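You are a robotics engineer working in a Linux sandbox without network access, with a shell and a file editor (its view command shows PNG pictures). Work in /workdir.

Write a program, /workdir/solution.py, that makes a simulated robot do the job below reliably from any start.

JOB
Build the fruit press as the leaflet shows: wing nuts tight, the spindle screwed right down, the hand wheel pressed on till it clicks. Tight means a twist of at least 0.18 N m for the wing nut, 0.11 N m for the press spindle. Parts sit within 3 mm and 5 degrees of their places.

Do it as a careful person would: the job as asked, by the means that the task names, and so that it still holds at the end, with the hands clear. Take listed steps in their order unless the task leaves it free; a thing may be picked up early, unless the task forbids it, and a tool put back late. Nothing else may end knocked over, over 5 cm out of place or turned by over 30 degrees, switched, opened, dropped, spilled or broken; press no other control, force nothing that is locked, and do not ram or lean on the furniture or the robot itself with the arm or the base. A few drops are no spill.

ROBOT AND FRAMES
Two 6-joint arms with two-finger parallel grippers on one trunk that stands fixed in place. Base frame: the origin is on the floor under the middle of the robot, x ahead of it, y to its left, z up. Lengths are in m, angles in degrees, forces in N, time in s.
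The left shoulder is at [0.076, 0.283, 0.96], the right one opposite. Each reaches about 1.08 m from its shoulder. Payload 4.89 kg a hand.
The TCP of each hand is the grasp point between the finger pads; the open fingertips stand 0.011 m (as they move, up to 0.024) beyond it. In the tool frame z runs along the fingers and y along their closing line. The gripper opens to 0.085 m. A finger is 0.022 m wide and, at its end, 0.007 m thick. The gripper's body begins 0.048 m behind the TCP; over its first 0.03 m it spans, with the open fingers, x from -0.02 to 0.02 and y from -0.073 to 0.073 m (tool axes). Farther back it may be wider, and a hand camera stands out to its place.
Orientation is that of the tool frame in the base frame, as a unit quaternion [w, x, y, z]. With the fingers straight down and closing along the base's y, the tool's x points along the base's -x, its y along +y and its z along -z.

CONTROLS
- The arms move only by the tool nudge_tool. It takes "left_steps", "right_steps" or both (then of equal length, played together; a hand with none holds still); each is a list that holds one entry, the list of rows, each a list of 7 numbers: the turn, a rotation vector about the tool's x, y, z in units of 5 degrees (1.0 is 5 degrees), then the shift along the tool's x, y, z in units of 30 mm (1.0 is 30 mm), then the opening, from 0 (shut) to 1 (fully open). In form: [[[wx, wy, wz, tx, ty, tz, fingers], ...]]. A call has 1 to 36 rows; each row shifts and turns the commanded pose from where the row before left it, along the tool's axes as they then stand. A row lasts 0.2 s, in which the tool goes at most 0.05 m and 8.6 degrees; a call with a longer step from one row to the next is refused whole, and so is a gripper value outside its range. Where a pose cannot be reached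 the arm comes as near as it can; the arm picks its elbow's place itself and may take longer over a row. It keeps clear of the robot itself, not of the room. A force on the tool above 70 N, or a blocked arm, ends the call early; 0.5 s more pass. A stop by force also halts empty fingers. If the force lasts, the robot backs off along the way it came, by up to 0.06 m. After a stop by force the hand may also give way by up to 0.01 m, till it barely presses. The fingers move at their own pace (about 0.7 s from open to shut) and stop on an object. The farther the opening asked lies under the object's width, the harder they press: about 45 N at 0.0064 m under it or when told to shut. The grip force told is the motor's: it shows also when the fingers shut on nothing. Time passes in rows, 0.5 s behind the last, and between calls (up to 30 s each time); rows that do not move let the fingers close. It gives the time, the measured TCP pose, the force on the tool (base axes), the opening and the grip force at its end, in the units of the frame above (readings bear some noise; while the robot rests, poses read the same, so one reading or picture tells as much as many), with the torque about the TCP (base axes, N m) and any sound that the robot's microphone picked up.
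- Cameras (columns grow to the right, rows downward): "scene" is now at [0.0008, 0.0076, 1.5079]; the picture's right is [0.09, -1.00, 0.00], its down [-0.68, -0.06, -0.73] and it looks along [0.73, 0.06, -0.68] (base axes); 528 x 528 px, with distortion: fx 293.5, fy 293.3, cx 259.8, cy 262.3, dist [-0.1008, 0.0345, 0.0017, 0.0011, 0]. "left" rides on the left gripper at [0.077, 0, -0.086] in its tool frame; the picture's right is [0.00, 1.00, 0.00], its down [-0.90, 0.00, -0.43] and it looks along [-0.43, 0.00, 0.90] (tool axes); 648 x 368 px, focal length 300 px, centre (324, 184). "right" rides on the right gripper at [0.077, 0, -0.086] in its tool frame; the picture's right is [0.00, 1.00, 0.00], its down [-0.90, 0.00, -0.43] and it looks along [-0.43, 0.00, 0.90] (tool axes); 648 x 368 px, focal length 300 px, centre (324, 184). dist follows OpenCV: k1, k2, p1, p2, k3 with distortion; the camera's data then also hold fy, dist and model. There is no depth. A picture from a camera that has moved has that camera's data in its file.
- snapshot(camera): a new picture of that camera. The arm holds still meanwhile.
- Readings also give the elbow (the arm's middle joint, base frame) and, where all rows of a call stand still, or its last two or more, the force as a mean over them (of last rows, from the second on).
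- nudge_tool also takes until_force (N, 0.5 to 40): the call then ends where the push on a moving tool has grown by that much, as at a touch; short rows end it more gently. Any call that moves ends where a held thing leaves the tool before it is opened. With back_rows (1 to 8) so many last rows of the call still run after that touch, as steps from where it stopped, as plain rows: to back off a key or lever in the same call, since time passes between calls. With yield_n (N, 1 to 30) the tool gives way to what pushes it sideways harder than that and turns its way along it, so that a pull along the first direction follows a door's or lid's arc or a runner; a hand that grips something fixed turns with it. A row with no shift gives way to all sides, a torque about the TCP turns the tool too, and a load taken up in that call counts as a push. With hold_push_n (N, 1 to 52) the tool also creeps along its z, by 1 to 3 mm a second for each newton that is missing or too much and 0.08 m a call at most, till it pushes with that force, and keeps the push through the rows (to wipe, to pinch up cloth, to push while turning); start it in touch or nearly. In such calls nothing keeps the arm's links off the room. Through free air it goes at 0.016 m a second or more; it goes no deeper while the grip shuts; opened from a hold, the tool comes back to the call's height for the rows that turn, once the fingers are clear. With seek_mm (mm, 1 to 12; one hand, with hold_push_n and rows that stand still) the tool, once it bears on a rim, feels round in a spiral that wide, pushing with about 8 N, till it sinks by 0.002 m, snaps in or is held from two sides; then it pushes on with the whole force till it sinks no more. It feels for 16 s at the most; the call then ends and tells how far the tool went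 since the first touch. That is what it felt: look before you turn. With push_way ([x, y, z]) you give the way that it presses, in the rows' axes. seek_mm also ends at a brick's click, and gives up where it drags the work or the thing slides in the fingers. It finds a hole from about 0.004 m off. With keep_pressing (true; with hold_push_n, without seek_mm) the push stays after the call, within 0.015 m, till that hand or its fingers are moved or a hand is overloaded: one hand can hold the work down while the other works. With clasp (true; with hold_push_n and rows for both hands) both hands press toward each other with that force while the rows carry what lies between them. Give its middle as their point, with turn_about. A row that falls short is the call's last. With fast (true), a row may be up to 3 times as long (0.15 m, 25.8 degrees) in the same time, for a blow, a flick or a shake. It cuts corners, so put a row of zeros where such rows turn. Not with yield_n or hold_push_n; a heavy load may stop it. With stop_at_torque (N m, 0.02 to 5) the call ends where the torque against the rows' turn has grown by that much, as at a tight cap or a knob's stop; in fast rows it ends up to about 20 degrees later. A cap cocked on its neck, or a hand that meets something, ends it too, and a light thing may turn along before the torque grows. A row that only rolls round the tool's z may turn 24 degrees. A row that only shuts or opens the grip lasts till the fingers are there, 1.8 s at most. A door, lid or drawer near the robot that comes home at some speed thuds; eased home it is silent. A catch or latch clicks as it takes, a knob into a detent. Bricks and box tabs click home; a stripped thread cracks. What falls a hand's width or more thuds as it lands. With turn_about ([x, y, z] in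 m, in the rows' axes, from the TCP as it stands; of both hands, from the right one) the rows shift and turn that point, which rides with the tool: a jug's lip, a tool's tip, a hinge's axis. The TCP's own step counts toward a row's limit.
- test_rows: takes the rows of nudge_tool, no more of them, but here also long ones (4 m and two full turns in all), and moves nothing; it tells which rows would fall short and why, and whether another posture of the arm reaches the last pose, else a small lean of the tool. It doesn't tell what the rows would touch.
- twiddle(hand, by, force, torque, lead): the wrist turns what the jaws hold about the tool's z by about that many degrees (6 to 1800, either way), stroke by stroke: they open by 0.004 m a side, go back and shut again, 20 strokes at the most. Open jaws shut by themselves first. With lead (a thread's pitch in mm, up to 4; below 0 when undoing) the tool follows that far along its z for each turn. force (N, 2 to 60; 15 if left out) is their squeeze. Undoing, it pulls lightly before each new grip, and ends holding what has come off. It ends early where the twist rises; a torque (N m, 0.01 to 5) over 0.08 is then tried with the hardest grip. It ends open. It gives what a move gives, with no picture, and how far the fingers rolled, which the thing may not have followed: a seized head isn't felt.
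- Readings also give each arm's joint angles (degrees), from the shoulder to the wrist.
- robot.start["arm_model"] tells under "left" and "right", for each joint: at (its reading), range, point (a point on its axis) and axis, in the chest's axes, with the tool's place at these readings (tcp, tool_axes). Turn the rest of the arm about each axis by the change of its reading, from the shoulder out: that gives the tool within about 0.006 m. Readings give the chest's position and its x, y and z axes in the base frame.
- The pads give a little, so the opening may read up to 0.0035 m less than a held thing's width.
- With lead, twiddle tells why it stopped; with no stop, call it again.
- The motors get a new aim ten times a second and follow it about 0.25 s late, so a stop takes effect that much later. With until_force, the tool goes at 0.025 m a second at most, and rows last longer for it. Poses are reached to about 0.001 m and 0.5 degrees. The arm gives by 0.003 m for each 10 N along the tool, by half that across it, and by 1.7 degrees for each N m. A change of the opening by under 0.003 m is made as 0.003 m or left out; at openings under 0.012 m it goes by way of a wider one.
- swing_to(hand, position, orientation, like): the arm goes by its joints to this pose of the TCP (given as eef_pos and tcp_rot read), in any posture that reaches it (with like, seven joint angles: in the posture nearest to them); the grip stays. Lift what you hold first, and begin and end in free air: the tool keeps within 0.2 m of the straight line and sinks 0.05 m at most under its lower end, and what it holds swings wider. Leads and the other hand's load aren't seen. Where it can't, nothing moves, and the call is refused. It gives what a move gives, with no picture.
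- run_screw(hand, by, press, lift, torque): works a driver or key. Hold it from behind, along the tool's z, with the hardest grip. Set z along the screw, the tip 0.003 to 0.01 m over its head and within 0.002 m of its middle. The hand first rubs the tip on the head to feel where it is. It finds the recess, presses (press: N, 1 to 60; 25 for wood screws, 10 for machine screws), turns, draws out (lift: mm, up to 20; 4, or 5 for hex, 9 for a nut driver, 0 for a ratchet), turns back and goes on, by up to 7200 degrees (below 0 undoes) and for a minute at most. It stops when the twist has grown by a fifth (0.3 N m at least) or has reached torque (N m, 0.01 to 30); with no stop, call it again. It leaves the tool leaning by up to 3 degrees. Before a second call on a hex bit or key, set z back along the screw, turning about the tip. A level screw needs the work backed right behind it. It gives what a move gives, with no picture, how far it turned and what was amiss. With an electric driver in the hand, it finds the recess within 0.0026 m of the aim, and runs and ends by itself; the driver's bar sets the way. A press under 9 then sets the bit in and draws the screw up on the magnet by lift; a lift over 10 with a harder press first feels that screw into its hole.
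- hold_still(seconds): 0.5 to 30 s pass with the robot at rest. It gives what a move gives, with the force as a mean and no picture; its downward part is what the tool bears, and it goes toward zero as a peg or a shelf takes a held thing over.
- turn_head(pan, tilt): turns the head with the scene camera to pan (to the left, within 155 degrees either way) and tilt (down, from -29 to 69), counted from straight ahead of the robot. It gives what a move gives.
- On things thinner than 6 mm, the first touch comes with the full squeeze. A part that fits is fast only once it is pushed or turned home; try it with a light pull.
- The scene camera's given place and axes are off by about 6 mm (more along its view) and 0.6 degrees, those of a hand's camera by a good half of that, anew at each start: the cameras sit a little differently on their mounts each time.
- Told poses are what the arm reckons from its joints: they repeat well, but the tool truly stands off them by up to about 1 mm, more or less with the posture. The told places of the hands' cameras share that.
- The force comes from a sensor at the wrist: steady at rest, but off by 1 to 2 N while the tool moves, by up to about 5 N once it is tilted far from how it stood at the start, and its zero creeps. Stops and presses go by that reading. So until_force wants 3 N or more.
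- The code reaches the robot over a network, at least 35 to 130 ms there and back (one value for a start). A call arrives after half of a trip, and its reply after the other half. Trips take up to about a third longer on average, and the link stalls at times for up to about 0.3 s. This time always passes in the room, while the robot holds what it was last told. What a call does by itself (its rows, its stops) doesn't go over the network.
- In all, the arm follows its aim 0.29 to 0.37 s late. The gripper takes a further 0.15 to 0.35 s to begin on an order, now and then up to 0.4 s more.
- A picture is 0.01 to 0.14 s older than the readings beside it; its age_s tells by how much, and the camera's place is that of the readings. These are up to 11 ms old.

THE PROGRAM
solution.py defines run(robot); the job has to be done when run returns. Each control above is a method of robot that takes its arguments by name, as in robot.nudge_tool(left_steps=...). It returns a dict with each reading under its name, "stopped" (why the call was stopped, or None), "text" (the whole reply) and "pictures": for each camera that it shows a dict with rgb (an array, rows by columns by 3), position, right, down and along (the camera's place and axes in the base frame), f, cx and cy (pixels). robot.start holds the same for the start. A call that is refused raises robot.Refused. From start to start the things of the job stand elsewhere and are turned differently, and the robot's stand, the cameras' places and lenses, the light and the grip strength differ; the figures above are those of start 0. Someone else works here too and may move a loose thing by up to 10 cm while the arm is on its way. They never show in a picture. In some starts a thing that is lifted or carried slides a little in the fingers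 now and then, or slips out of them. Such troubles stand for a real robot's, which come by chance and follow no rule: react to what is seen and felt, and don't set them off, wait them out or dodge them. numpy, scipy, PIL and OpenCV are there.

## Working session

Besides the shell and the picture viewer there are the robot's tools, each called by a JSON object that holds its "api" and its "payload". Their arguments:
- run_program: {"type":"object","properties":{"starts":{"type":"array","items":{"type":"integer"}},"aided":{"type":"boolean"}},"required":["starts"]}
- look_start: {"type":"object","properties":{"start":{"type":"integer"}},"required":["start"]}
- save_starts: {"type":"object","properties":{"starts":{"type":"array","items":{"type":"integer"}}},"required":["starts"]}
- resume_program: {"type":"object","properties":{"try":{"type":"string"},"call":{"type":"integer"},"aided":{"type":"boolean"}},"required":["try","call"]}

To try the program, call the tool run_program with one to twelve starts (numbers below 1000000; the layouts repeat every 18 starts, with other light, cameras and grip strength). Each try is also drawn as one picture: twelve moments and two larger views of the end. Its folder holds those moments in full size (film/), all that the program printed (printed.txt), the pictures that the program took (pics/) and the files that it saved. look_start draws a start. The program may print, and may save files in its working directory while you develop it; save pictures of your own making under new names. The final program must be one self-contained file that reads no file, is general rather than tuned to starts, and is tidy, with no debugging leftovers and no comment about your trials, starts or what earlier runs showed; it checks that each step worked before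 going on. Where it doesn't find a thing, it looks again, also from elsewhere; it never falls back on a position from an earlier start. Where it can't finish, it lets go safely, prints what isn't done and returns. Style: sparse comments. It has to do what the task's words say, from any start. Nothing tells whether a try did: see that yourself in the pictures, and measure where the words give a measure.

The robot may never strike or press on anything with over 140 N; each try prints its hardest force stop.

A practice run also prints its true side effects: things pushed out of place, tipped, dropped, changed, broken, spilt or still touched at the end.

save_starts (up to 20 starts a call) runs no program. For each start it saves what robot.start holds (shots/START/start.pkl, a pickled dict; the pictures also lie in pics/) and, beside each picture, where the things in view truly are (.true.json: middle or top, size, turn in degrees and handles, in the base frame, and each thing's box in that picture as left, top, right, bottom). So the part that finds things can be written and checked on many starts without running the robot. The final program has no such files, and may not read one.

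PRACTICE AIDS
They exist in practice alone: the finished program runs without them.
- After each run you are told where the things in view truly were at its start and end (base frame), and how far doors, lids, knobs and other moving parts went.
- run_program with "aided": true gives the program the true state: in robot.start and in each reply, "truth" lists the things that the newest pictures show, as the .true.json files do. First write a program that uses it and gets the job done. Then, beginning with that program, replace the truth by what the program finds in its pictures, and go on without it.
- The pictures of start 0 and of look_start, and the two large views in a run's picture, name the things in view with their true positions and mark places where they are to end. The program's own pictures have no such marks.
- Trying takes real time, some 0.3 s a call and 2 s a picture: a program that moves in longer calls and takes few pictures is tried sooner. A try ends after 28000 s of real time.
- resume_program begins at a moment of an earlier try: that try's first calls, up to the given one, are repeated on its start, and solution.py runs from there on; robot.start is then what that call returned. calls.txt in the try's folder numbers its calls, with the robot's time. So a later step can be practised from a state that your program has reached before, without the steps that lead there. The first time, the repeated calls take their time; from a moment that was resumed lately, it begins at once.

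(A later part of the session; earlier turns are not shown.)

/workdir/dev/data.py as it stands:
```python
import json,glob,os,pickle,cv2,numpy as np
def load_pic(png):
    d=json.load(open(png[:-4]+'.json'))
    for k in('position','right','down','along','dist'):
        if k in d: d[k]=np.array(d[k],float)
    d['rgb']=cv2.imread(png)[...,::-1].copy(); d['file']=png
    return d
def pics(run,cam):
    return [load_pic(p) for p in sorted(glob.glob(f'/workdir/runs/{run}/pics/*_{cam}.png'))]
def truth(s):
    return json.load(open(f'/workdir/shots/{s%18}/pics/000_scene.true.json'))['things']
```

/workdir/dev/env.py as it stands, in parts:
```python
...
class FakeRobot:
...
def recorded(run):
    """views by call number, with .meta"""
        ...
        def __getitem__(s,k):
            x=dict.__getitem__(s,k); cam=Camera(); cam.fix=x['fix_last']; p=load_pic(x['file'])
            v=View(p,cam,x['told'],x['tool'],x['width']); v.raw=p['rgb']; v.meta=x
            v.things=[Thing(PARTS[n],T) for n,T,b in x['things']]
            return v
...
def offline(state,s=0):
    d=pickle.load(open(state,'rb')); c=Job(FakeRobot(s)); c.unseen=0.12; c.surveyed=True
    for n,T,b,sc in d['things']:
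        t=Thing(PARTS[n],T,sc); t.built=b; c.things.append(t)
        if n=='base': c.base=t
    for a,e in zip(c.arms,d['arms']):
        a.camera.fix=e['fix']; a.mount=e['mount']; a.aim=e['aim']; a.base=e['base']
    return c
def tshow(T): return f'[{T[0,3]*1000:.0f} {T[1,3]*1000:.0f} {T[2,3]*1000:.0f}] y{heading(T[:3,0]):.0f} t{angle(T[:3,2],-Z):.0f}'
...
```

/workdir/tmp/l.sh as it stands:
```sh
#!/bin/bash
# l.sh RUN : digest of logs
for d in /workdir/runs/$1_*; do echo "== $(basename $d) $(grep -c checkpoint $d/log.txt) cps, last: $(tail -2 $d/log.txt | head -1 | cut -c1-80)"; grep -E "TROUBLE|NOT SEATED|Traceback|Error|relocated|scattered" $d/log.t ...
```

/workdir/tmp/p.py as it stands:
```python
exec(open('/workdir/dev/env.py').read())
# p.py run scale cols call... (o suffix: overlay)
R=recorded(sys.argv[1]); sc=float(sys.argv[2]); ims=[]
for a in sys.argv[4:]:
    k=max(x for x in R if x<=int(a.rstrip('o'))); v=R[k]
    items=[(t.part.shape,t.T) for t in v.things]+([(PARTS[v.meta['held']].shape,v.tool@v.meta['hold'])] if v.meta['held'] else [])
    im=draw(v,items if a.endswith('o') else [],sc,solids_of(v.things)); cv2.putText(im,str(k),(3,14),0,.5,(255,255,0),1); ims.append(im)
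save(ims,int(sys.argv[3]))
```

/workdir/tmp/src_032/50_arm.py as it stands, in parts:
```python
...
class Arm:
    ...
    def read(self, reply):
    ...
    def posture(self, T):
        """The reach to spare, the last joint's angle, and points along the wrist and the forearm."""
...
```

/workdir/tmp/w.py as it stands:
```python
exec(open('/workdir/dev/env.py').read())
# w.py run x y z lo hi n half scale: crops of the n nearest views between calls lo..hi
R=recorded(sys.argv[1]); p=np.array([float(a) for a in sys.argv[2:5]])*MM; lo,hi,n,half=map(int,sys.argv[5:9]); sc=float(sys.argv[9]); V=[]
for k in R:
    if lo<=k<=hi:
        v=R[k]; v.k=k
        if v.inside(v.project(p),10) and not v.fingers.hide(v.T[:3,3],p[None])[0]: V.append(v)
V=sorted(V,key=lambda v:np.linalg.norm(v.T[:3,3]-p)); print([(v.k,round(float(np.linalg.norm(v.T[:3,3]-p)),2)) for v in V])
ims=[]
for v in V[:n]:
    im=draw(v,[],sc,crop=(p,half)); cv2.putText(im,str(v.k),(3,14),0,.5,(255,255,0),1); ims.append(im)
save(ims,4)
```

{"api": "run_program", "payload": {"starts": [27,28,29,34,18,22,19,20], "aided": true}}

```text
start 27: the program ran to its end; ended at 2399 s after 947 calls; force stops 0; side effects: none; picture: runs/032_start27/film.png
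truly, at the start (base frame, m): press base middle [0.829, 0.114, 0.834], turned -92.0 degrees; oak stave middle [0.745, 0.531, 0.797], turned -90.0 degrees; oak stave middle [0.745, 0.478, 0.797], turned -90.0 degrees; oak stave middle [0.675, 0.552, 0.787], turned 41.0 degrees; oak stave middle [0.674, 0.073, 0.787], turned -28.0 degrees; oak stave middle [0.682, 0.342, 0.787], turned -85.0 degrees; oak stave middle [0.764, 0.576, 0.787], turned 167.0 degrees; oak stave middle [0.71, 0.597, 0.787], turned 164.0 degrees; oak stave middle [0.81, 0.425, 0.797], turned -90.0 degrees; oak stave middle [0.863, 0.276, 0.787], turned 149.0 degrees; oak stave middle [0.712, 0.347, 0.797], turned 85.0 degrees; pulp strainer middle [0.681, -0.135, 0.785], turned -175.0 degrees; top hoop middle [0.908, 0.47, 0.76], turned -90.0 degrees; pressing plate middle [0.731, -0.274, 0.787], turned -90.0 degrees; crossbar middle [0.917, -0.2, 0.776], turned -90.0 degrees; spacer tube middle [0.875, 0.335, 0.802], turned -90.0 degrees
truly, at the end (base frame, m): press base middle [0.829, 0.114, 0.834], turned -92.0 degrees; oak stave middle [0.893, 0.148, 0.825], turned 124.0 degrees; oak stave middle [0.82, 0.055, 0.825], turned -20.0 degrees; oak stave middle [0.792, 0.152, 0.825], turned 52.0 degrees; oak stave middle [0.824, 0.173, 0.825], turned -164.0 degrees; oak stave middle [0.89, 0.076, 0.825], turned -128.0 degrees; oak stave middle [0.779, 0.116, 0.825], turned -92.0 degrees; oak stave middle [0.79, 0.079, 0.825], turned -57.0 degrees; pulp strainer middle [0.841, 0.113, 0.813], turned -177.0 degrees; top hoop middle [0.841, 0.114, 0.869], turned -107.0 degrees; pressing plate middle [0.841, 0.113, 0.851], turned -138.0 degrees; crossbar middle [0.841, 0.114, 0.911], turned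 -92.0 degrees; spacer tube middle [0.837, 0.006, 0.844], turned 43.0 degrees; spacer tube middle [0.845, 0.222, 0.844], turned -92.0 degrees; wing nut middle [0.845, 0.222, 0.925], turned -23.0 degrees; wing nut middle [0.837, 0.006, 0.925], turned -111.0 degrees
The press is built.

start 28: the program ran to its end; ended at 2901 s after 1105 calls; force stops 0; side effects: wj stave1 on the floor; picture: runs/032_start28/film.png
truly, at the start (base frame, m): press base middle [0.824, 0.181, 0.834], turned -92.0 degrees; oak stave middle [0.767, 0.576, 0.797], turned -87.0 degrees; oak stave middle [0.769, 0.523, 0.797], turned -87.0 degrees; oak stave middle [0.675, 0.579, 0.787], turned 59.0 degrees; oak stave middle [0.948, 0.335, 0.754], turned -23.0 degrees; oak stave middle [1.003, 0.274, 0.787], turned -69.0 degrees; oak stave middle [0.787, 0.668, 0.787], turned 47.0 degrees; oak stave middle [0.69, 0.493, 0.787], turned 27.0 degrees; oak stave middle [0.836, 0.473, 0.797], turned -87.0 degrees; oak stave middle [0.672, 0.259, 0.787], turned 162.0 degrees; oak stave middle [1.007, 0.351, 0.797], turned -52.0 degrees; pulp strainer middle [0.723, -0.041, 0.785], turned -98.0 degrees; top hoop middle [0.932, 0.522, 0.76], turned -87.0 degrees; pressing plate middle [0.703, -0.176, 0.787], turned 13.0 degrees; crossbar middle [0.941, -0.124, 0.776], turned -91.0 degrees; spacer tube middle [0.905, 0.386, 0.802], turned -87.0 degrees
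truly, at the end (base frame, m): press base middle [0.824, 0.181, 0.834], turned -92.0 degrees; oak stave middle [0.564, 0.317, 0.005], turned -9.0 degrees; oak stave middle [0.858, 0.239, 0.825], turned -20.0 degrees; oak stave middle [0.788, 0.219, 0.825], turned 52.0 degrees; oak stave middle [0.785, 0.146, 0.825], turned 124.0 degrees; oak stave middle [0.815, 0.123, 0.825], turned -20.0 degrees; oak stave middle [0.888, 0.216, 0.825], turned -56.0 degrees; oak stave middle [0.885, 0.143, 0.825], turned -128.0 degrees; oak stave middle [0.898, 0.179, 0.825], turned 88.0 degrees; pulp strainer middle [0.836, 0.18, 0.813], turned -102.0 degrees; top hoop middle [0.932, 0.522, 0.76], turned -87.0 degrees; pressing plate middle [0.703, -0.176, 0.787], turned 13.0 degrees; crossbar middle [0.941, -0.124, 0.776], turned -91.0 degrees; spacer tube middle [0.905, 0.386, 0.802], turned -87.0 degrees; spacer tube middle [0.975, 0.389, 0.802], turned -88.0 degrees; wing nut middle [0.848, -0.04, 0.76], turned 82.0 degrees
Stopped: no stave was found.
Not done: stave, plate, hoop, spacer tube, spacer tube, crossbar, wing nut, wing nut, spindle, hand wheel

start 29: the program ran to its end; ended at 2070 s after 837 calls; force stops 0; side effects: none; picture: runs/032_start29/film.png
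truly, at the start (base frame, m): press base middle [0.76, 0.12, 0.834], turned -90.0 degrees; oak stave middle [0.718, 0.522, 0.797], turned -91.0 degrees; oak stave middle [0.718, 0.469, 0.797], turned -91.0 degrees; oak stave middle [0.717, 0.416, 0.797], turned -91.0 degrees; oak stave middle [0.621, 0.136, 0.787], turned 34.0 degrees; oak stave middle [0.624, 0.214, 0.787], turned 13.0 degrees; oak stave middle [0.684, 0.605, 0.787], turned 62.0 degrees; oak stave middle [0.628, 0.395, 0.787], turned -21.0 degrees; oak stave middle [0.782, 0.415, 0.797], turned -91.0 degrees; oak stave middle [0.686, 0.329, 0.797], turned 107.0 degrees; oak stave middle [0.868, 0.285, 0.797], turned 41.0 degrees; pulp strainer middle [0.697, -0.136, 0.785], turned -82.0 degrees; top hoop middle [0.881, 0.459, 0.76], turned -91.0 degrees; pressing plate middle [0.673, -0.277, 0.787], turned -7.0 degrees; crossbar middle [0.89, -0.178, 0.776], turned -82.0 degrees; spacer tube middle [0.846, 0.325, 0.802], turned -91.0 degrees
truly, at the end (base frame, m): press base middle [0.76, 0.12, 0.834], turned -90.0 degrees; oak stave middle [0.723, 0.157, 0.825], turned -126.0 degrees; oak stave middle [0.723, 0.084, 0.825], turned 126.0 degrees; oak stave middle [0.754, 0.061, 0.825], turned 162.0 degrees; oak stave middle [0.823, 0.084, 0.825], turned 54.0 degrees; oak stave middle [0.823, 0.157, 0.825], turned -54.0 degrees; oak stave middle [0.711, 0.12, 0.825], turned -90.0 degrees; oak stave middle [0.754, 0.179, 0.825], turned 18.0 degrees; oak stave middle [0.835, 0.12, 0.825], turned -90.0 degrees; pulp strainer middle [0.772, 0.12, 0.813], turned -66.0 degrees; top hoop middle [0.773, 0.12, 0.869], turned -121.0 degrees; pressing plate middle [0.774, 0.12, 0.851], turned -127.0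 degrees; crossbar middle [0.773, 0.12, 0.911], turned -90.0 degrees; spacer tube middle [0.773, 0.013, 0.844], turned -105.0 degrees; spacer tube middle [0.773, 0.229, 0.844], turned -91.0 degrees; wing nut middle [0.773, 0.012, 0.925], turned 176.0 degrees
The press is built.

start 34: the program ran to its end; ended at 2396 s after 937 calls; force stops 0; side effects: none; picture: runs/032_start34/film.png
truly, at the start (base frame, m): press base middle [0.774, 0.177, 0.834], turned -90.0 degrees; oak stave middle [0.745, 0.581, 0.797], turned -90.0 degrees; oak stave middle [0.745, 0.528, 0.797], turned -90.0 degrees; oak stave middle [0.675, 0.571, 0.787], turned 95.0 degrees; oak stave middle [1.001, 0.298, 0.787], turned -101.0 degrees; oak stave middle [0.971, 0.301, 0.787], turned 99.0 degrees; oak stave middle [0.72, 0.529, 0.797], turned 89.0 degrees; oak stave middle [0.795, 0.62, 0.787], turned -176.0 degrees; oak stave middle [0.81, 0.475, 0.797], turned -90.0 degrees; oak stave middle [0.86, 0.293, 0.745], turned -141.0 degrees; oak stave middle [0.981, 0.42, 0.797], turned -2.0 degrees; pulp strainer middle [0.691, -0.081, 0.785], turned 48.0 degrees; top hoop middle [0.908, 0.52, 0.76], turned -90.0 degrees; pressing plate middle [0.729, -0.235, 0.787], turned 6.0 degrees; crossbar middle [0.936, -0.143, 0.776], turned -82.0 degrees; spacer tube middle [0.875, 0.385, 0.802], turned -90.0 degrees
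truly, at the end (base frame, m): press base middle [0.774, 0.177, 0.834], turned -90.0 degrees; oak stave middle [0.836, 0.14, 0.825], turned -126.0 degrees; oak stave middle [0.736, 0.14, 0.825], turned -54.0 degrees; oak stave middle [0.836, 0.213, 0.825], turned -54.0 degrees; oak stave middle [0.767, 0.236, 0.825], turned -162.0 degrees; oak stave middle [0.768, 0.118, 0.825], turned -18.0 degrees; oak stave middle [0.736, 0.213, 0.825], turned 54.0 degrees; oak stave middle [0.724, 0.176, 0.825], turned -90.0 degrees; oak stave middle [0.805, 0.235, 0.825], turned -18.0 degrees; pulp strainer middle [0.785, 0.176, 0.813], turned 47.0 degrees; top hoop middle [0.786, 0.178, 0.869], turned -120.0 degrees; pressing plate middle [0.787, 0.175, 0.851], turned -130.0 degrees; crossbar middle [0.785, 0.177, 0.911], turned -90.0 degrees; spacer tube middle [0.786, 0.068, 0.844], turned -105.0 degrees; spacer tube middle [0.785, 0.285, 0.844], turned -112.0 degrees; wing nut middle [0.785, 0.285, 0.925], turned -20.0 degrees
The press is built.

start 18: the program ran to its end; ended at 1865 s after 763 calls; force stops 0; side effects: none; picture: runs/032_start18/film.png
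truly, at the start (base frame, m): press base middle [0.836, 0.062, 0.834], turned -91.0 degrees; oak stave middle [0.781, 0.48, 0.797], turned -97.0 degrees; oak stave middle [0.774, 0.427, 0.797], turned -97.0 degrees; oak stave middle [0.791, 0.556, 0.787], turned -167.0 degrees; oak stave middle [0.729, 0.17, 0.756], turned -110.0 degrees; oak stave middle [0.706, 0.251, 0.787], turned -67.0 degrees; oak stave middle [0.67, 0.515, 0.787], turned 159.0 degrees; oak stave middle [0.729, 0.562, 0.787], turned 48.0 degrees; oak stave middle [0.832, 0.366, 0.797], turned -97.0 degrees; oak stave middle [0.677, 0.308, 0.787], turned 12.0 degrees; oak stave middle [0.833, 0.231, 0.797], turned -121.0 degrees; pulp strainer middle [0.73, -0.165, 0.785], turned 54.0 degrees; top hoop middle [0.935, 0.398, 0.76], turned -97.0 degrees; pressing plate middle [0.747, -0.31, 0.787], turned -175.0 degrees; crossbar middle [0.932, -0.219, 0.776], turned -88.0 degrees; spacer tube middle [0.884, 0.269, 0.802], turned -97.0 degrees
truly, at the end (base frame, m): press base middle [0.836, 0.062, 0.834], turned -91.0 degrees; oak stave middle [0.829, 0.003, 0.825], turned 161.0 degrees; oak stave middle [0.869, 0.12, 0.825], turned 161.0 degrees; oak stave middle [0.798, 0.025, 0.825], turned 125.0 degrees; oak stave middle [0.787, 0.062, 0.825], turned 89.0 degrees; oak stave middle [0.898, 0.025, 0.825], turned -126.0 degrees; oak stave middle [0.83, 0.12, 0.825], turned -163.0 degrees; oak stave middle [0.799, 0.099, 0.825], turned 53.0 degrees; oak stave middle [0.899, 0.098, 0.825], turned -55.0 degrees; oak stave middle [0.867, 0.003, 0.825], turned -163.0 degrees; oak stave middle [0.91, 0.061, 0.825], turned -91.0 degrees; pulp strainer middle [0.847, 0.061, 0.813], turned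 68.0 degrees; top hoop middle [0.849, 0.061, 0.869], turned -128.0 degrees; pressing plate middle [0.847, 0.062, 0.851], turned 55.0 degrees; crossbar middle [0.848, 0.062, 0.911], turned -91.0 degrees; spacer tube middle [0.847, -0.046, 0.844], turned -38.0 degrees
Stopped: no way to grip the wing nut was found.
Not done: wing nut, spindle, hand wheel

start 22: the program ran to its end; ended at 1927 s after 785 calls; force stops 0; side effects: none; picture: runs/032_start22/film.png
truly, at the start (base frame, m): press base middle [0.75, 0.203, 0.834], turned -93.0 degrees; oak stave middle [0.695, 0.631, 0.797], turned -90.0 degrees; oak stave middle [0.695, 0.578, 0.797], turned -90.0 degrees; oak stave middle [0.773, 0.696, 0.787], turned 122.0 degrees; oak stave middle [0.848, 0.326, 0.756], turned -4.0 degrees; oak stave middle [0.927, 0.354, 0.787], turned 107.0 degrees; oak stave middle [0.637, 0.499, 0.787], turned -7.0 degrees; oak stave middle [0.822, 0.679, 0.787], turned 157.0 degrees; oak stave middle [0.76, 0.525, 0.797], turned -90.0 degrees; oak stave middle [0.78, 0.373, 0.787], turned 45.0 degrees; oak stave middle [0.733, 0.424, 0.797], turned 126.0 degrees; pulp strainer middle [0.701, -0.012, 0.785], turned -92.0 degrees; top hoop middle [0.858, 0.57, 0.76], turned -90.0 degrees; pressing plate middle [0.649, -0.164, 0.787], turned -80.0 degrees; crossbar middle [0.884, -0.088, 0.776], turned -92.0 degrees; spacer tube middle [0.825, 0.435, 0.802], turned -90.0 degrees
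truly, at the end (base frame, m): press base middle [0.75, 0.203, 0.834], turned -93.0 degrees; oak stave middle [0.746, 0.262, 0.825], turned -165.0 degrees; oak stave middle [0.74, 0.144, 0.825], turned 158.0 degrees; oak stave middle [0.715, 0.241, 0.825], turned -129.0 degrees; oak stave middle [0.7, 0.205, 0.825], turned -93.0 degrees; oak stave middle [0.81, 0.162, 0.825], turned -129.0 degrees; oak stave middle [0.785, 0.26, 0.825], turned -21.0 degrees; oak stave middle [0.71, 0.168, 0.825], turned 122.0 degrees; oak stave middle [0.778, 0.142, 0.825], turned -166.0 degrees; oak stave middle [0.815, 0.235, 0.825], turned 122.0 degrees; pulp strainer middle [0.762, 0.202, 0.813], turned -96.0 degrees; top hoop middle [0.762, 0.202, 0.869], turned -108.0 degrees; pressing plate middle [0.762, 0.202, 0.851], turned -53.0 degrees; crossbar middle [0.763, 0.202, 0.911], turned -93.0 degrees; spacer tube middle [0.756, 0.093, 0.844], turned -131.0 degrees; spacer tube middle [0.768, 0.31, 0.844], turned -117.0 degrees
The press is built.

start 19: the program ran to its end; ended at 2115 s after 864 calls; force stops 0; side effects: none; picture: runs/032_start19/film.png
truly, at the start (base frame, m): press base middle [0.76, 0.22, 0.834], turned -90.0 degrees; oak stave middle [0.714, 0.619, 0.797], turned -91.0 degrees; oak stave middle [0.713, 0.566, 0.797], turned -91.0 degrees; oak stave middle [0.745, 0.535, 0.797], turned -59.0 degrees; oak stave middle [0.659, 0.436, 0.787], turned -138.0 degrees; oak stave middle [0.689, 0.324, 0.745], turned 9.0 degrees; oak stave middle [0.839, 0.696, 0.787], turned -16.0 degrees; oak stave middle [0.615, 0.526, 0.745], turned -64.0 degrees; oak stave middle [0.777, 0.512, 0.797], turned -91.0 degrees; oak stave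 middle [0.618, 0.331, 0.787], turned 32.0 degrees; oak stave middle [0.619, 0.255, 0.787], turned 159.0 degrees; pulp strainer middle [0.705, -0.041, 0.785], turned -88.0 degrees; top hoop middle [0.876, 0.555, 0.76], turned -91.0 degrees; pressing plate middle [0.683, -0.263, 0.785], turned 15.0 degrees; crossbar middle [0.892, -0.104, 0.776], turned -88.0 degrees; spacer tube middle [0.841, 0.421, 0.802], turned -91.0 degrees
truly, at the end (base frame, m): press base middle [0.76, 0.22, 0.834], turned -90.0 degrees; oak stave middle [0.753, 0.279, 0.825], turned -162.0 degrees; oak stave middle [0.754, 0.161, 0.825], turned 162.0 degrees; oak stave middle [0.792, 0.161, 0.825], turned 18.0 degrees; oak stave middle [0.823, 0.256, 0.825], turned 126.0 degrees; oak stave middle [0.723, 0.256, 0.825], turned -126.0 degrees; oak stave middle [0.722, 0.184, 0.825], turned -54.0 degrees; oak stave middle [0.711, 0.22, 0.825], turned -90.0 degrees; oak stave middle [0.792, 0.279, 0.825], turned 162.0 degrees; oak stave middle [0.823, 0.183, 0.825], turned 54.0 degrees; pulp strainer middle [0.772, 0.22, 0.813], turned -87.0 degrees; top hoop middle [0.773, 0.22, 0.869], turned -106.0 degrees; pressing plate middle [0.771, 0.22, 0.851], turned -90.0 degrees; crossbar middle [0.773, 0.221, 0.911], turned -90.0 degrees; spacer tube middle [0.773, 0.112, 0.844], turned -106.0 degrees; spacer tube middle [0.773, 0.328, 0.844], turned -91.0 degrees
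The press is built.

start 20: the program ran to its end; ended at 2084 s after 817 calls; force stops 0; side effects: none; picture: runs/032_start20/film.png
truly, at the start (base frame, m): press base middle [0.825, 0.16, 0.834], turned -88.0 degrees; oak stave middle [0.755, 0.582, 0.797], turned -88.0 degrees; oak stave middle [0.757, 0.529, 0.797], turned -88.0 degrees; oak stave middle [0.792, 0.514, 0.797], turned -93.0 degrees; oak stave middle [0.733, 0.395, 0.797], turned -111.0 degrees; oak stave middle [0.802, 0.355, 0.797], turned 56.0 degrees; oak stave middle [0.827, 0.63, 0.787], turned -19.0 degrees; oak stave middle [0.769, 0.666, 0.787], turned 114.0 degrees; oak stave middle [0.824, 0.479, 0.797], turned -88.0 degrees; oak stave middle [0.984, 0.284, 0.745], turned 17.0 degrees; oak stave middle [0.672, 0.165, 0.787], turned 79.0 degrees; pulp strainer middle [0.759, -0.096, 0.785], turned -95.0 degrees; top hoop middle [0.92, 0.528, 0.76], turned -88.0 degrees; pressing plate middle [0.706, -0.334, 0.782], turned 77.0 degrees; crossbar middle [0.937, -0.183, 0.776], turned -95.0 degrees; spacer tube middle [0.893, 0.392, 0.802], turned -88.0 degrees
truly, at the end (base frame, m): press base middle [0.825, 0.16, 0.834], turned -88.0 degrees; oak stave middle [0.817, 0.219, 0.825], turned -160.0 degrees; oak stave middle [0.82, 0.102, 0.825], turned 164.0 degrees; oak stave middle [0.855, 0.22, 0.825], turned 164.0 degrees; oak stave middle [0.887, 0.199, 0.825], turned 128.0 degrees; oak stave middle [0.789, 0.123, 0.825], turned -52.0 degrees; oak stave middle [0.787, 0.196, 0.825], turned 56.0 degrees; oak stave middle [0.776, 0.159, 0.825], turned -88.0 degrees; oak stave middle [0.889, 0.126, 0.825], turned -124.0 degrees; pulp strainer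 middle [0.838, 0.161, 0.813], turned -93.0 degrees; top hoop middle [0.838, 0.162, 0.869], turned -115.0 degrees; pressing plate middle [0.837, 0.161, 0.851], turned 20.0 degrees; crossbar middle [0.838, 0.161, 0.911], turned -88.0 degrees; spacer tube middle [0.842, 0.053, 0.844], turned 3.0 degrees; spacer tube middle [0.835, 0.269, 0.844], turned -85.0 degrees; wing nut middle [0.841, 0.053, 0.925], turned 27.0 degrees
The press is built.
```

```bash
cd /workdir; bash tmp/l.sh 032 150 10
```

```text
== 032_start18 18 cps, last: 1864 #763    trim right [-1.9  1.1 -2.3] [ 0.37 -0.35 -0.24]
721 #281   scattered 0.43 0.49 [-0.75  1.28 -0.01] [0.17 0.24 2.18]
725 #283   scattered 0.44 0.53 [-0.04 -0.26 -0.05] [-0.14  0.06  0.16]
1467 #603 TROUBLE Slipped('the wing nut slipped')
1470 #604 TROUBLE Slipped('the wing nut slipped')
1596 #657 TROUBLE Mishap('no way to grip the wing nut was found')
1686 #692 TROUBLE Mishap('no way to grip the wing nut was found')
1768 #726 TROUBLE Mishap('no way to grip the wing nut was found')
== 032_start19 21 cps, last: 2115 #864    trim left [2.3 1.  0.1] [-0.07  0.22 -0.37]
927 #379 TROUBLE Mishap('the arm does not get to the stave')
== 032_start20 21 cps, last: 2084 #817    trim left [ 0.7 -0.4  1.4] [ 0.18 -0.19 -0.23]
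== 032_start22 21 cps, last: 1927 #785    trim left [1.7 1.  0.1] [ 0.14 -0.08 -0.37]
736 #298   scattered 0.34 0.36 [-3.51  0.59 -0.01] [-0.03 -0.16 -0.11]
740 #300   scattered 0.34 0.36 [ 0.37  1.88 -0.  ] [-0.02 -0.08 -0.1 ]
747 #303 TROUBLE Mishap('the stave was not gripped')
== 032_start27 21 cps, last: 2399 #947    trim left [-1.  -2.3  1.3] [ 0.22  0.07 -0.01]
728 #295   scattered 0.45 0.56 [ 0.6  -0.65 -0.03] [-0.12 -0.39 -2.93]
1416 #596 TROUBLE Mishap('the wing nut was not gripped')
1536 #638 TROUBLE Mishap('the wing nut was not gripped')
1728 #711 TROUBLE Mishap('the wing nut slipped')
== 032_start28 11 cps, last: 2901 #1105    trim left [0.4 1.1 1.2] [ 0.21 -0.3  -0.37]
613 #230 TROUBLE Slipped('the stave slipped')
867 #330   scattered 0.46 0.55 [-0.44 -0.72  0.03] [ 0.06 -0.06  1.72]
984 #378   scattered 0.43 0.55 [-0.42  0.5   0.  ] [0.18 0.11 1.57]
1421 #556   scattered 0.43 0.49 [ 0.04  1.53 -0.05] [-0.18 -0.09  0.27]
1438 #562 TROUBLE Slipped('the stave slipped')
== 032_start29 21 cps, last: 2070 #837    trim left [-0.8 -1.2  1.3] [ 0.11  0.03 -0.12]
488 #179   scattered 0.42 0.51 [-0.43  0.46  0.01] [-0.15  0.17 -0.71]
1358 #571 TROUBLE Mishap('the fingers met something on their way to the wing nut')
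1933 #775   scattered 0.44 0.49 [ 0.05 -0.05  0.3 ] [ 0.57 -0.11  7.01]
1933 #775 TROUBLE Mishap('the hand wheel is not where it was')
== 032_start34 21 cps, last: 2396 #937    trim left [ 0.3 -0.7  1.6] [ 0.33  0.1  -0.12]
1371 #547   scattered 0.33 0.41 [-0.03  0.13  0.  ] [-0.02  0.04 -0.04]
1371 #547 TROUBLE Mishap('the wing nut is not where it was')
1705 #694 TROUBLE Mishap('the fingers met something on their way to the wing nut')
```

```bash
cd /workdir; awk '$1>=1425 && $1<=1600' runs/032_start18/log.txt | grep -vE "trim|newest" | cut -c1-200; echo; awk '$1>=585 && $1<=640' runs/032_start28/log.txt | grep -vE "trim|newest" | cut -c1-200;  echo; awk '$1>=1400 && $1<=1445' runs/032_start28/log.txt | grep -vE "trim|newest" | cut -c1-200
```

```text
1446 #592   refit wing nut 0.62 0.63 | 0.79 0.80 [ 0.16 -0.07  0.  ] [0.   0.   0.05] [ 0.19 -0.07  0.03] [0.01 0.08 0.63]
1450 #594   refit wing nut 0.63 0.64 | 0.79 0.79 [ 0.21 -0.1  -0.  ] [-0.    0.01 -0.04] [ 0.2  -0.11  0.01] [-0.01  0.15 -0.16]
1461 #600   shut 43.7 [-0.9  0.1  0.6] [-0.01 -0.06  0.  ] [0.11 0.13 0.62] [0.03 0.14 0.27]
1465 #601   lifted 43.7 False [ 0.2  0.4 -0.4] [-0.06  0.05 -0.03]
1465 #602   hold 0.59 | 0.75 0.78 0.75 n170 [-0.04 -0.1   0.29] [-0.16 -0.34  0.39] no truth
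1467 #603    resync right [207.98 -17.   -24.35] [  0.03   0.15 136.94] stopped in row 5 (right hand): the held thing left the tool; the commanded pose is now the meas [-0.9  0.2 -0.1]
1467 #603 TROUBLE Slipped('the wing nut slipped')
1470 #604 TROUBLE Slipped('the wing nut slipped')
1525 #632   found 0 tray [822.3 -222.7 738.7] y2.1 t0.2 0.74
1525 #632   found 0 hand wheel [859.8 -296.2 749.9] y-0.0 t0.2 0.67
1525 #632   found 0 spindle [856.1 -201.5 750.0] y-0.0 t0.3 0.69
1525 #632   found 0 wing nut [956.4 -136.2 749.7] y76.4 t2.4 0.29
1550 #640   confirm wing nut [954.9 -135.2 764.2] y-103.9 t25.8 0.59 no truth
1550 #640 clearing spindle
1563 #642   refit spindle 0.79 0.79 | 0.85 0.85 [ 0.03 -0.33 -0.  ] [0.01 0.01 0.  ] [ 0.   -0.46 -0.02] [-0.05  0.03  0.  ]
1567 #644   refit spindle 0.79 0.79 | 0.86 0.86 [0.02 0.01 0.02] [-0.03 -0.01  0.  ] [ 0.18 -0.12  0.06] [-0.11 -0.12  0.06]
1574 #647   shut 29.6 [-0.4  1.2  0.5] [-0.04 -0.05  0.01] [-0.18  1.03  0.73] [ 0.17  0.19 -0.12]
1578 #648   lifted 29.6 False [ 0.   0.8 -1.3] [-0.12 -0.01 -0.02]
1578 #649   hold 0.79 | 0.89 0.89 0.89 n138 [ 0.28 -0.51 -0.61] [ 0.28 -0.01 -0.  ] no truth
1587 #652   hold 0.77 | 0.90 0.89 0.90 n138 [ 0.1  -0.15 -0.21] [ 0.1  -0.03 -0.  ] no truth
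1590 #654   bring [-0.    0.15 -0.3 ] [ 0.61 -0.12  0.11]
1593 #655    resync right [0.6  0.09 7.3 ] [-0.61  0.12 -0.11] stopped in row 8 (right hand): the force on the tool changed by as much as was asked; the comma [ 0.2  0.1 -0.1]
1593 #655   sink 5 3 True [ 0.2  0.1 -0.1] [ 0.02  0.03 -0.01] z 10.9
1596 #657 TROUBLE Mishap('no way to grip the wing nut was found')

586 #219   base 0.66 0.66 n549 [ 0.12 -0.19 -0.03] [ 0.    0.   -0.01] [ 0.12 -0.19 -0.03] [-0.    0.   -0.01]
586 #219   locate stave 0.72 0.73 | 0.82 0.81 n100 [-0.19  0.11  0.35] [-0.02  0.02 -0.24]  true-est [-0.   0.1 -1.2] tilt 0 vs 0.0
586 #219 checkpoint 3 --------------------
586 #219 plan stave  left 0.06 w10 [769.2 522.1 850.6] y-88.0 t0.2 -> [887.7 215.7 879.2] y123.9 t0.0
594 #222   refit stave 0.56 0.60 | 0.64 0.65 [-0.08  0.31  0.01] [-0.01  0.    0.01] [-0.46  0.8  -0.02] [-0.04  0.24  0.11]
598 #224   refit stave 0.54 0.57 | 0.67 0.66 [-0.17  0.33  0.02] [-0.02  0.04 -0.17] [-0.56  0.41 -0.  ] [-0.16  0.33 -0.39]
605 #227   shut 9.9 [ 0.2  0.  -0.1] [-0.03  0.05  0.  ] [-0.35 -0.25  0.69] [ 0.04 -0.04 -0.23]
609 #228   lifted 9.9 False [ 0.1  0.  -1.2] [-0.01  0.01 -0.02]
609 #229   hold 0.46 | 0.57 0.55 0.57 n119 [ 0.17  0.55 -0.02] [-0.39  0.49  0.16] true-est [0.3 0.3 0.3] tilt 0 vs 0.9
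613 #230   HEARD ['heard: thud']
613 #230    resync left [-83.64 216.26   0.53] [  0.57   1.04 104.26] stopped in row 17 (left hand): the held thing left the tool; the commanded pose is now the meas [-0.2  0.5  0. ]
613 #230 TROUBLE Slipped('the stave slipped')

1403 #548   hold 0.39 | 0.38 0.48 0.56 n47 [-2.23  0.04  1.88] [ 0.06 -0.   -0.05] true-est [-0.7  0.1  0.2] tilt 179 vs 0.1
1406 #549   bring [ 0.47 -0.18  0.35] [ 0.09 -0.15  0.03]
1408 #550    resync left [-0.03  0.02  6.63] [-0.09  0.15 -0.03] stopped in row 8 (left hand): the force on the tool changed by as much as was asked; the comman [ 1.9  1.2 -1.1]
1408 #550   sink 5 3 True [ 1.9  1.2 -1.1] [-0.07  0.39  0.12] z 0.0
1411 #552 plan stave  left 0.09 w10 [706.6 450.7 840.3] y-90.0 t0.0 -> [774.0 183.1 879.3] y87.8 t0.0
1417 #554   refit stave 0.45 0.48 | 0.50 0.51 [-1.12  0.12  0.  ] [-0.   -0.04 -0.06] [-1.38  0.67 -0.01] [-0.2  -0.05  0.49]
1421 #556   refit stave 0.40 0.43 | 0.47 0.48 [0.07 0.22 0.01] [-0.01 -0.04  0.01] [0.37 0.85 0.01] [-0.11 -0.26 -0.25]
1421 #556   scattered 0.43 0.49 [ 0.04  1.53 -0.05] [-0.18 -0.09  0.27]
1428 #559   shut 9.9 [-0.1  0.1  0.1] [-0.01 -0.02  0.  ] [0.12 0.53 0.39] [0.17 0.08 0.13]
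1432 #560   lifted 9.9 False [-0.1  0.5 -0.9] [-0.08 -0.01 -0.02]
1432 #561   hold 0.39 | 0.46 0.47 0.46 n117 [-1.1   0.37 -0.13] [-0.16 -0.12  0.19] true-est [0.7 0.2 0.4] tilt 180 vs 0.3
1438 #562   HEARD ['heard: thud, thud']
1438 #562    resync left [-33.09 127.04   1.04] [ 0.36 -0.49 86.07] stopped in row 21 (left hand): the held thing left the tool; the commanded pose is now the meas [0.4 0.9 0.5]
1438 #562 TROUBLE Slipped('the stave slipped')
1439 #563   HEARD ['heard: thud']
```

```bash
cd /workdir; f(){ echo "== $1"; awk -v a=$2 -v b=$3 '$1>=a && $1<=b' runs/032_start$1/log.txt | grep -E "plan|TROUBLE|shut|lifted|confirm wing|resync|drag|clearing|refit" | cut -c1-175; }; f 27 1380 1730; f 29 1335 1360; f 34 1345 1372; f 34 1680 1706; f 19 900 928; f 18 1400 1446; python tmp/w.py 032_start18 955 -135 755 632 641 8 40 4
```

```text
== 27
1382 #585   confirm wing nut [790.4 -118.4 758.6] y-150.0 t89.2 0.59 no truth
1382 #585 plan wing nut stage right 3.76 w42 [776.9 -94.3 772.4] y-58.8 t59.2 -> [758.3 -121.4 777.9] y162.5 t30.0
1402 #588   refit wing nut 0.63 0.63 | 0.75 0.75 [-0.49  0.8  -0.14] [-0.01  0.   -0.  ] [-0.62  0.96 -0.15] [-0.04  0.16 -0.22]
1406 #590   refit wing nut 0.62 0.64 | 0.76 0.76 [-0.01 -0.28 -0.03] [-0.    0.02  0.05] [ 0.16 -0.5  -0.41] [-0.01  0.2   0.29]
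1416 #596    resync right [-0.06 -0.7   0.53] [-0.1  -0.19 -0.1 ] stopped in row 1 (right hand): the held thing left the tool; the commanded pose is now the meas [0.5 0.8 0.7]
1416 #596   shut 12.4 [-0.4  0.3 -0.1] [-0.04 -0.05  0.02] [-0.06 -0.7   0.53] [-0.1  -0.19 -0.1 ]
1416 #596 TROUBLE Mishap('the wing nut was not gripped')
1510 #631   confirm wing nut [802.0 -123.5 758.3] y-176.0 t89.4 0.60 no truth
1510 #631 plan wing nut stage right 5.28 w15 [800.1 -115.8 778.9] y-175.6 t12.0 -> [817.4 -98.0 779.1] y-120.0 t12.5
1525 #633   refit wing nut 0.72 0.72 | 0.84 0.85 [ 0.11 -0.43  0.01] [ 0.   -0.01  0.02] [ 0.29 -0.38  0.01] [ 0.02 -0.18  0.53]
1529 #635   refit wing nut 0.71 0.72 | 0.85 0.85 [ 0.06 -0.02  0.01] [ 0.01 -0.03  0.08] [ 0.33  0.19 -0.04] [ 0.14 -0.34  0.97]
1536 #638   shut 12.0 [0.2 0.1 0.5] [-0.03  0.01 -0.02] [ 0.42 -0.2   0.67] [-0.19 -0.03 -0.15]
1536 #638 TROUBLE Mishap('the wing nut was not gripped')
1624 #673   confirm wing nut [801.2 -122.6 758.8] y-174.8 t89.3 0.58 no truth
1624 #673 plan wing nut stage right 5.80 w12 [800.5 -116.2 787.8] y-174.5 t12.2 -> [772.6 -129.1 787.6] y-150.0 t12.5
1640 #675   refit wing nut 0.68 0.69 | 0.80 0.81 [-0.14 -0.29 -0.02] [-0.    0.    0.04] [ 0.01 -0.24 -0.01] [0.02 0.05 0.78]
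1644 #677   refit wing nut 0.69 0.71 | 0.83 0.84 [ 0.1  -0.1   0.03] [ 0.01 -0.03  0.05] [ 0.36 -0.02  0.02] [ 0.14 -0.17  1.04]
1652 #680   shut 12.0 [ 0.1 -0.5  0.1] [0.09 0.01 0.02] [0.5  0.63 0.35] [-0.06  0.28  0.55]
1655 #681   lifted 12.0 False [ 0.4 -0.7 -0.6] [0.11 0.04 0.01]
1669 #687    resync right [-0.29  0.41  6.82] [-0.19 -0.18  0.37] stopped in row 9 (right hand): the force on the tool changed by as much as was asked; the comma [-0.3 -0.5  0
1692 #698   confirm wing nut [775.1 -133.9 758.0] y-150.8 t89.4 0.57 no truth
1692 #698 plan wing nut stage right 3.60 w42 [761.6 -109.7 771.6] y-61.0 t59.4 -> [742.7 -143.3 777.9] y-167.5 t30.0
1710 #701   refit wing nut 0.63 0.63 | 0.72 0.73 [-0.59  0.56 -0.1 ] [-0.01  0.    0.04] [-0.65  0.71 -0.04] [-0.04  0.02  0.31]
1714 #703   refit wing nut 0.61 0.64 | 0.74 0.76 [ 0.14 -0.11 -0.03] [0.   0.02 0.05] [ 0.52 -0.31 -0.37] [-0.02  0.2   0.98]
1724 #709   shut 42.3 [0.  0.2 0.2] [ 0.01  0.01 -0.02] [0.39 0.47 0.58] [ 0.11  0.36 -0.35]
1726 #710    resync right [  0.79   0.67 -25.62] [ 0.03  0.22 -0.38] stopped in row 5 (right hand): the held thing left the tool; the commanded pose is now the meas [ 1.   0.5
1726 #710   lifted 30.8 True [ 0.   0.  -0.1] [-0.02 -0.02 -0.02]
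1728 #711 TROUBLE Mishap('the wing nut slipped')
== 29
1342 #568 plan wing nut stage right 3.20 w18 [809.3 -40.4 774.2] y-86.5 t3.9 -> [727.9 -120.7 778.0] y180.0 t40.0
1354 #570   refit wing nut 0.50 0.52 | 0.66 0.67 [0.53 0.41 0.03] [ 0.01 -0.01 -0.01] [ 0.66  0.64 -0.02] [ 0.08 -0.1   1.22]
1358 #571    resync right [-0.88 -0.7  11.35] [0.13 0.13 0.27] stopped in row 14 (right hand): the force on the tool changed by as much as was asked; the comm [ 0.3 -0.4  1.2]
1358 #571 TROUBLE Mishap('the fingers met something on their way to the wing nut')
== 34
1358 #540    resync right [0.06 0.11 2.89] [-0.08 -0.17  0.14] stopped in row 36 (right hand): the force on the tool changed by as much as was asked; the comm [ 0.3  0.3 -1.8]
1362 #543 plan wing nut  right 0.53 w18 [869.8 -52.2 779.7] y97.2 t0.1 -> [785.9 68.5 952.0] y-149.8 t0.1
1367 #545   refit wing nut 0.57 0.56 | 0.71 0.70 [ 0.08  0.38 -0.02] [ 0.    0.   -0.01] [0.07 0.53 0.01] [-0.02  0.05  0.01]
1371 #547   refit wing nut 0.32 0.33 | 0.41 0.41 [-0.01  0.11 -0.  ] [-0.    0.   -0.01] [-0.03  0.14  0.01] [-0.02  0.03 -0.08]
1371 #547 TROUBLE Mishap('the wing nut is not where it was')
== 34
1682 #689 plan wing nut stage left 2.07 w42 [804.7 -4.8 774.9] y-110.9 t8.4 -> [762.0 -45.1 782.5] y137.5 t30.0
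1702 #693   refit wing nut 0.47 0.49 | 0.67 0.71 [-0.15 -0.19 -0.01] [ 0.01 -0.   -0.01] [ 0.55  0.15 -0.06] [-0.05 -0.02  3.81]
1705 #694    resync left [-5.16  1.   33.23] [ 0.18 -0.13  0.3 ] stopped in row 9 (left hand): the force on the tool changed by as much as was asked; the comman [-0.2 -1.2  0.
1705 #694 TROUBLE Mishap('the fingers met something on their way to the wing nut')
== 19
904 #361    resync left [ 0.35 -0.27  9.23] [-0.02  0.16 -0.17] stopped in row 29 (left hand): the force on the tool changed by as much as was asked; the comma [-0.7  0.1  1.5
908 #364 plan stave stage left 3.80 w33 [579.8 508.2 768.5] y-154.3 t29.8 -> [669.1 487.2 827.6] y-150.0 t60.0
916 #366    resync left [ 339.4  -148.76   45.  ] [ 42.22  35.36 -27.81]  [-0.8  0.3  0.4]
916 #367    resync left [-158.03 -223.27   91.9 ] [-20.21 -20.78  60.97]  [-0.5  0.4  0.8]
917 #368    resync left [408.4  -52.49  95.23] [-54.93  10.08  45.54]  [-0.8  0.2  0.8]
917 #369   refit stave 0.65 0.66 | 0.78 0.79 [-0.32  0.2  -0.02] [ 0.   -0.01 -0.06] [-0.72  0.19  0.11] [ 0.04 -0.19 -0.08]
918 #370    resync left [397.05 -78.93  64.68] [-23.84  21.71  21.11]  [-1.   0.1  0.6]
920 #371    resync left [423.65 -53.47 127.14] [-47.31  13.86  38.72]  [-0.8  0.2  0.7]
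920 #372    resync left [431.83 -44.96 151.67] [-55.44   9.77  45.59]  [-0.7  0.3  0.7]
920 #373   refit stave 0.65 0.65 | 0.78 0.78 [-0.22  0.   -0.01] [ 0.01 -0.03 -0.05] [-0.37  0.08  0.1 ] [ 0.03 -0.22  0.02]
922 #374    resync left [380.84 -90.79  38.95] [-12.67  23.58  13.52]  [-0.9  0.4  0.6]
923 #375    resync left [403.06 -73.66  76.55] [-28.64  20.57  24.49]  [-0.5  0.3  0.7]
924 #376    resync left [418.16 -58.36 114.15] [-42.78  15.85  35.08]  [-0.5  0.5  0.9]
924 #377    resync left [431.69 -44.93 151.75] [-55.49   9.8   45.62]  [-1.   0.2  0.6]
926 #378    resync left [-275.14 -161.82  185.58] [-55.73   9.62  45.63]  [-0.7  0.2  0.8]
927 #379    resync left [-259.98 -152.5   178.58] [-38.34  -9.31  52.48]  [-1.   0.5  0.8]
927 #379 TROUBLE Mishap('the arm does not get to the stave')
== 18
1407 #577    resync right [ 0.13  0.39 -0.65] [-0.09 -0.08 63.4 ] stopped in row 16 (right hand): the torque grew by the amount asked; the commanded pose is now  [-0.7  0.1 -0
1422 #588 plan wing nut stage right 2.07 w43 [984.0 -147.8 771.5] y-12.4 t15.2 -> [776.4 -131.1 781.7] y-150.0 t15.0
1446 #592   refit wing nut 0.62 0.63 | 0.79 0.80 [ 0.16 -0.07  0.  ] [0.   0.   0.05] [ 0.19 -0.07  0.03] [0.01 0.08 0.63]
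[(638, 0.25), (640, 0.25), (636, 0.25), (634, 0.25)]
```

View /workdir/tmp/a.png

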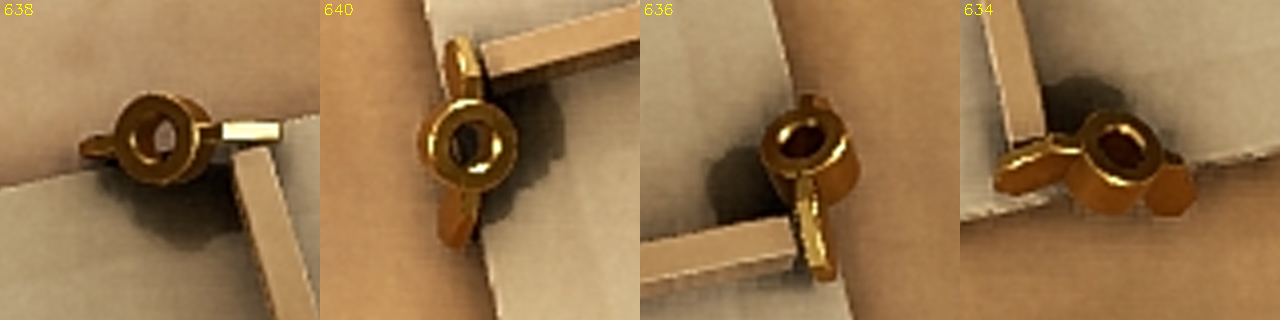

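```bash
cd /workdir; cat > tmp/s1.py <<'E'
exec(open('/workdir/dev/env.py').read())
c=offline('runs/032_start19/state_survey.pkl',1); R=recorded('032_start19'); a=c.left
for k in R:
    if 355<=k<=392:
        m=dict.__getitem__(R,k); print(k,m['side'],tshow(m['tool']),m['tool'][:3,2].round(2),np.round(a.posture(m['tool'])[:2],3))
E
python tmp/s1.py; sed -n '362,382p' runs/032_start19/calls.txt | tr '\n' ';'; awk '$1>=904 && $1<=945' runs/032_start19/log.txt | grep -vE "newest|resync|refit" | cut -c1-150; python tmp/p.py 032_start34 1 2 547o 693o; cp tmp/a.png tmp/b.png;  python tmp/p.py 032_start29 1 2 570o 775o; python -c "
import cv2,numpy as np;cv2.imwrite('/workdir/tmp/a.png',np.vstack([cv2.imread('/workdir/tmp/b.png'),cv2.imread('/workdir/tmp/a.png')]))"
```

```text
355 left [722 257 924] y-126 t0 [ 0.  0. -1.] [ 0.213 56.69 ]
359 left [722 256 906] y-126 t0 [ 0.  0. -1.] [ 0.219 56.765]
364 left [722 256 924] y-126 t0 [ 0.  0. -1.] [ 0.213 56.824]
369 left [301 345 959] y-88 t28 [ 0.47  0.03 -0.88] [-0.129 64.346]
373 left [301 345 959] y-88 t28 [ 0.47  0.03 -0.88] [-0.129 64.345]
385 left [899 277 970] y-111 t0 [ 0.   -0.01 -1.  ] [ 0.036 69.894]
387 left [902 475 970] y-97 t0 [-0. -0. -1.] [ 0.041 70.326]
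389 left [856 655 969] y-85 t0 [ 0.  0. -1.] [ 0.056 69.723]
391 left [668 656 969] y-77 t0 [ 0.01 -0.   -1.  ] [ 0.225 69.629]
362 905.2 s nudge_tool;363 907.6 s nudge_tool;364 907.6 s snapshot;365 911.4 s nudge_tool;366 915.5 s nudge_tool;367 916.4 s nudge_tool;368 917.4 s nudge_tool;369 917.5 s snapshot;370 918.5 s nudge_tool;371 919.5 s nudge_tool;372 920.5 s nudge_tool;373 920.5 s snapshot;374 921.6 s nudge_tool;375 922.6 s nudge_tool;376 923.6 s nudge_tool;377 924.5 s nudge_tool;378 925.5 s nudge_tool;379 927.2 s nudge_tool;380 928.2 s nudge_tool;381 929.2 s nudge_tool;382 930.2 s nudge_tool;904 #361   sink 23 8 True [-0.7  0.1  1.5] [-0.05 -0.06  0.  ] z 37.7
908 #364   base 0.63 0.63 n449 [-0.12  0.03  0.01] [0.   0.   0.02] [-0.13  0.03  0.01] [0.   0.   0.02]
908 #364   locate stave 0.93 0.93 | 0.95 0.95 n98 [ 0.08 -0.2  -0.32] [ 0.22 -0.1  -0.02] [ 0.45  0.35 -0.38] [ -0.43  -1.1  179.98] true-est [-0.1 -0
908 #364 checkpoint 10 --------------------
908 #364 plan stave stage left 3.80 w33 [579.8 508.2 768.5] y-154.3 t29.8 -> [669.1 487.2 827.6] y-150.0 t60.0
927 #379 TROUBLE Mishap('the arm does not get to the stave')
937 #384    trim left [-0.38  1.08  1.15] [-0.25 -0.04 -0.08]
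940 #386    trim left [-0.2  -0.    1.15] [0.01 0.16 0.31]
```

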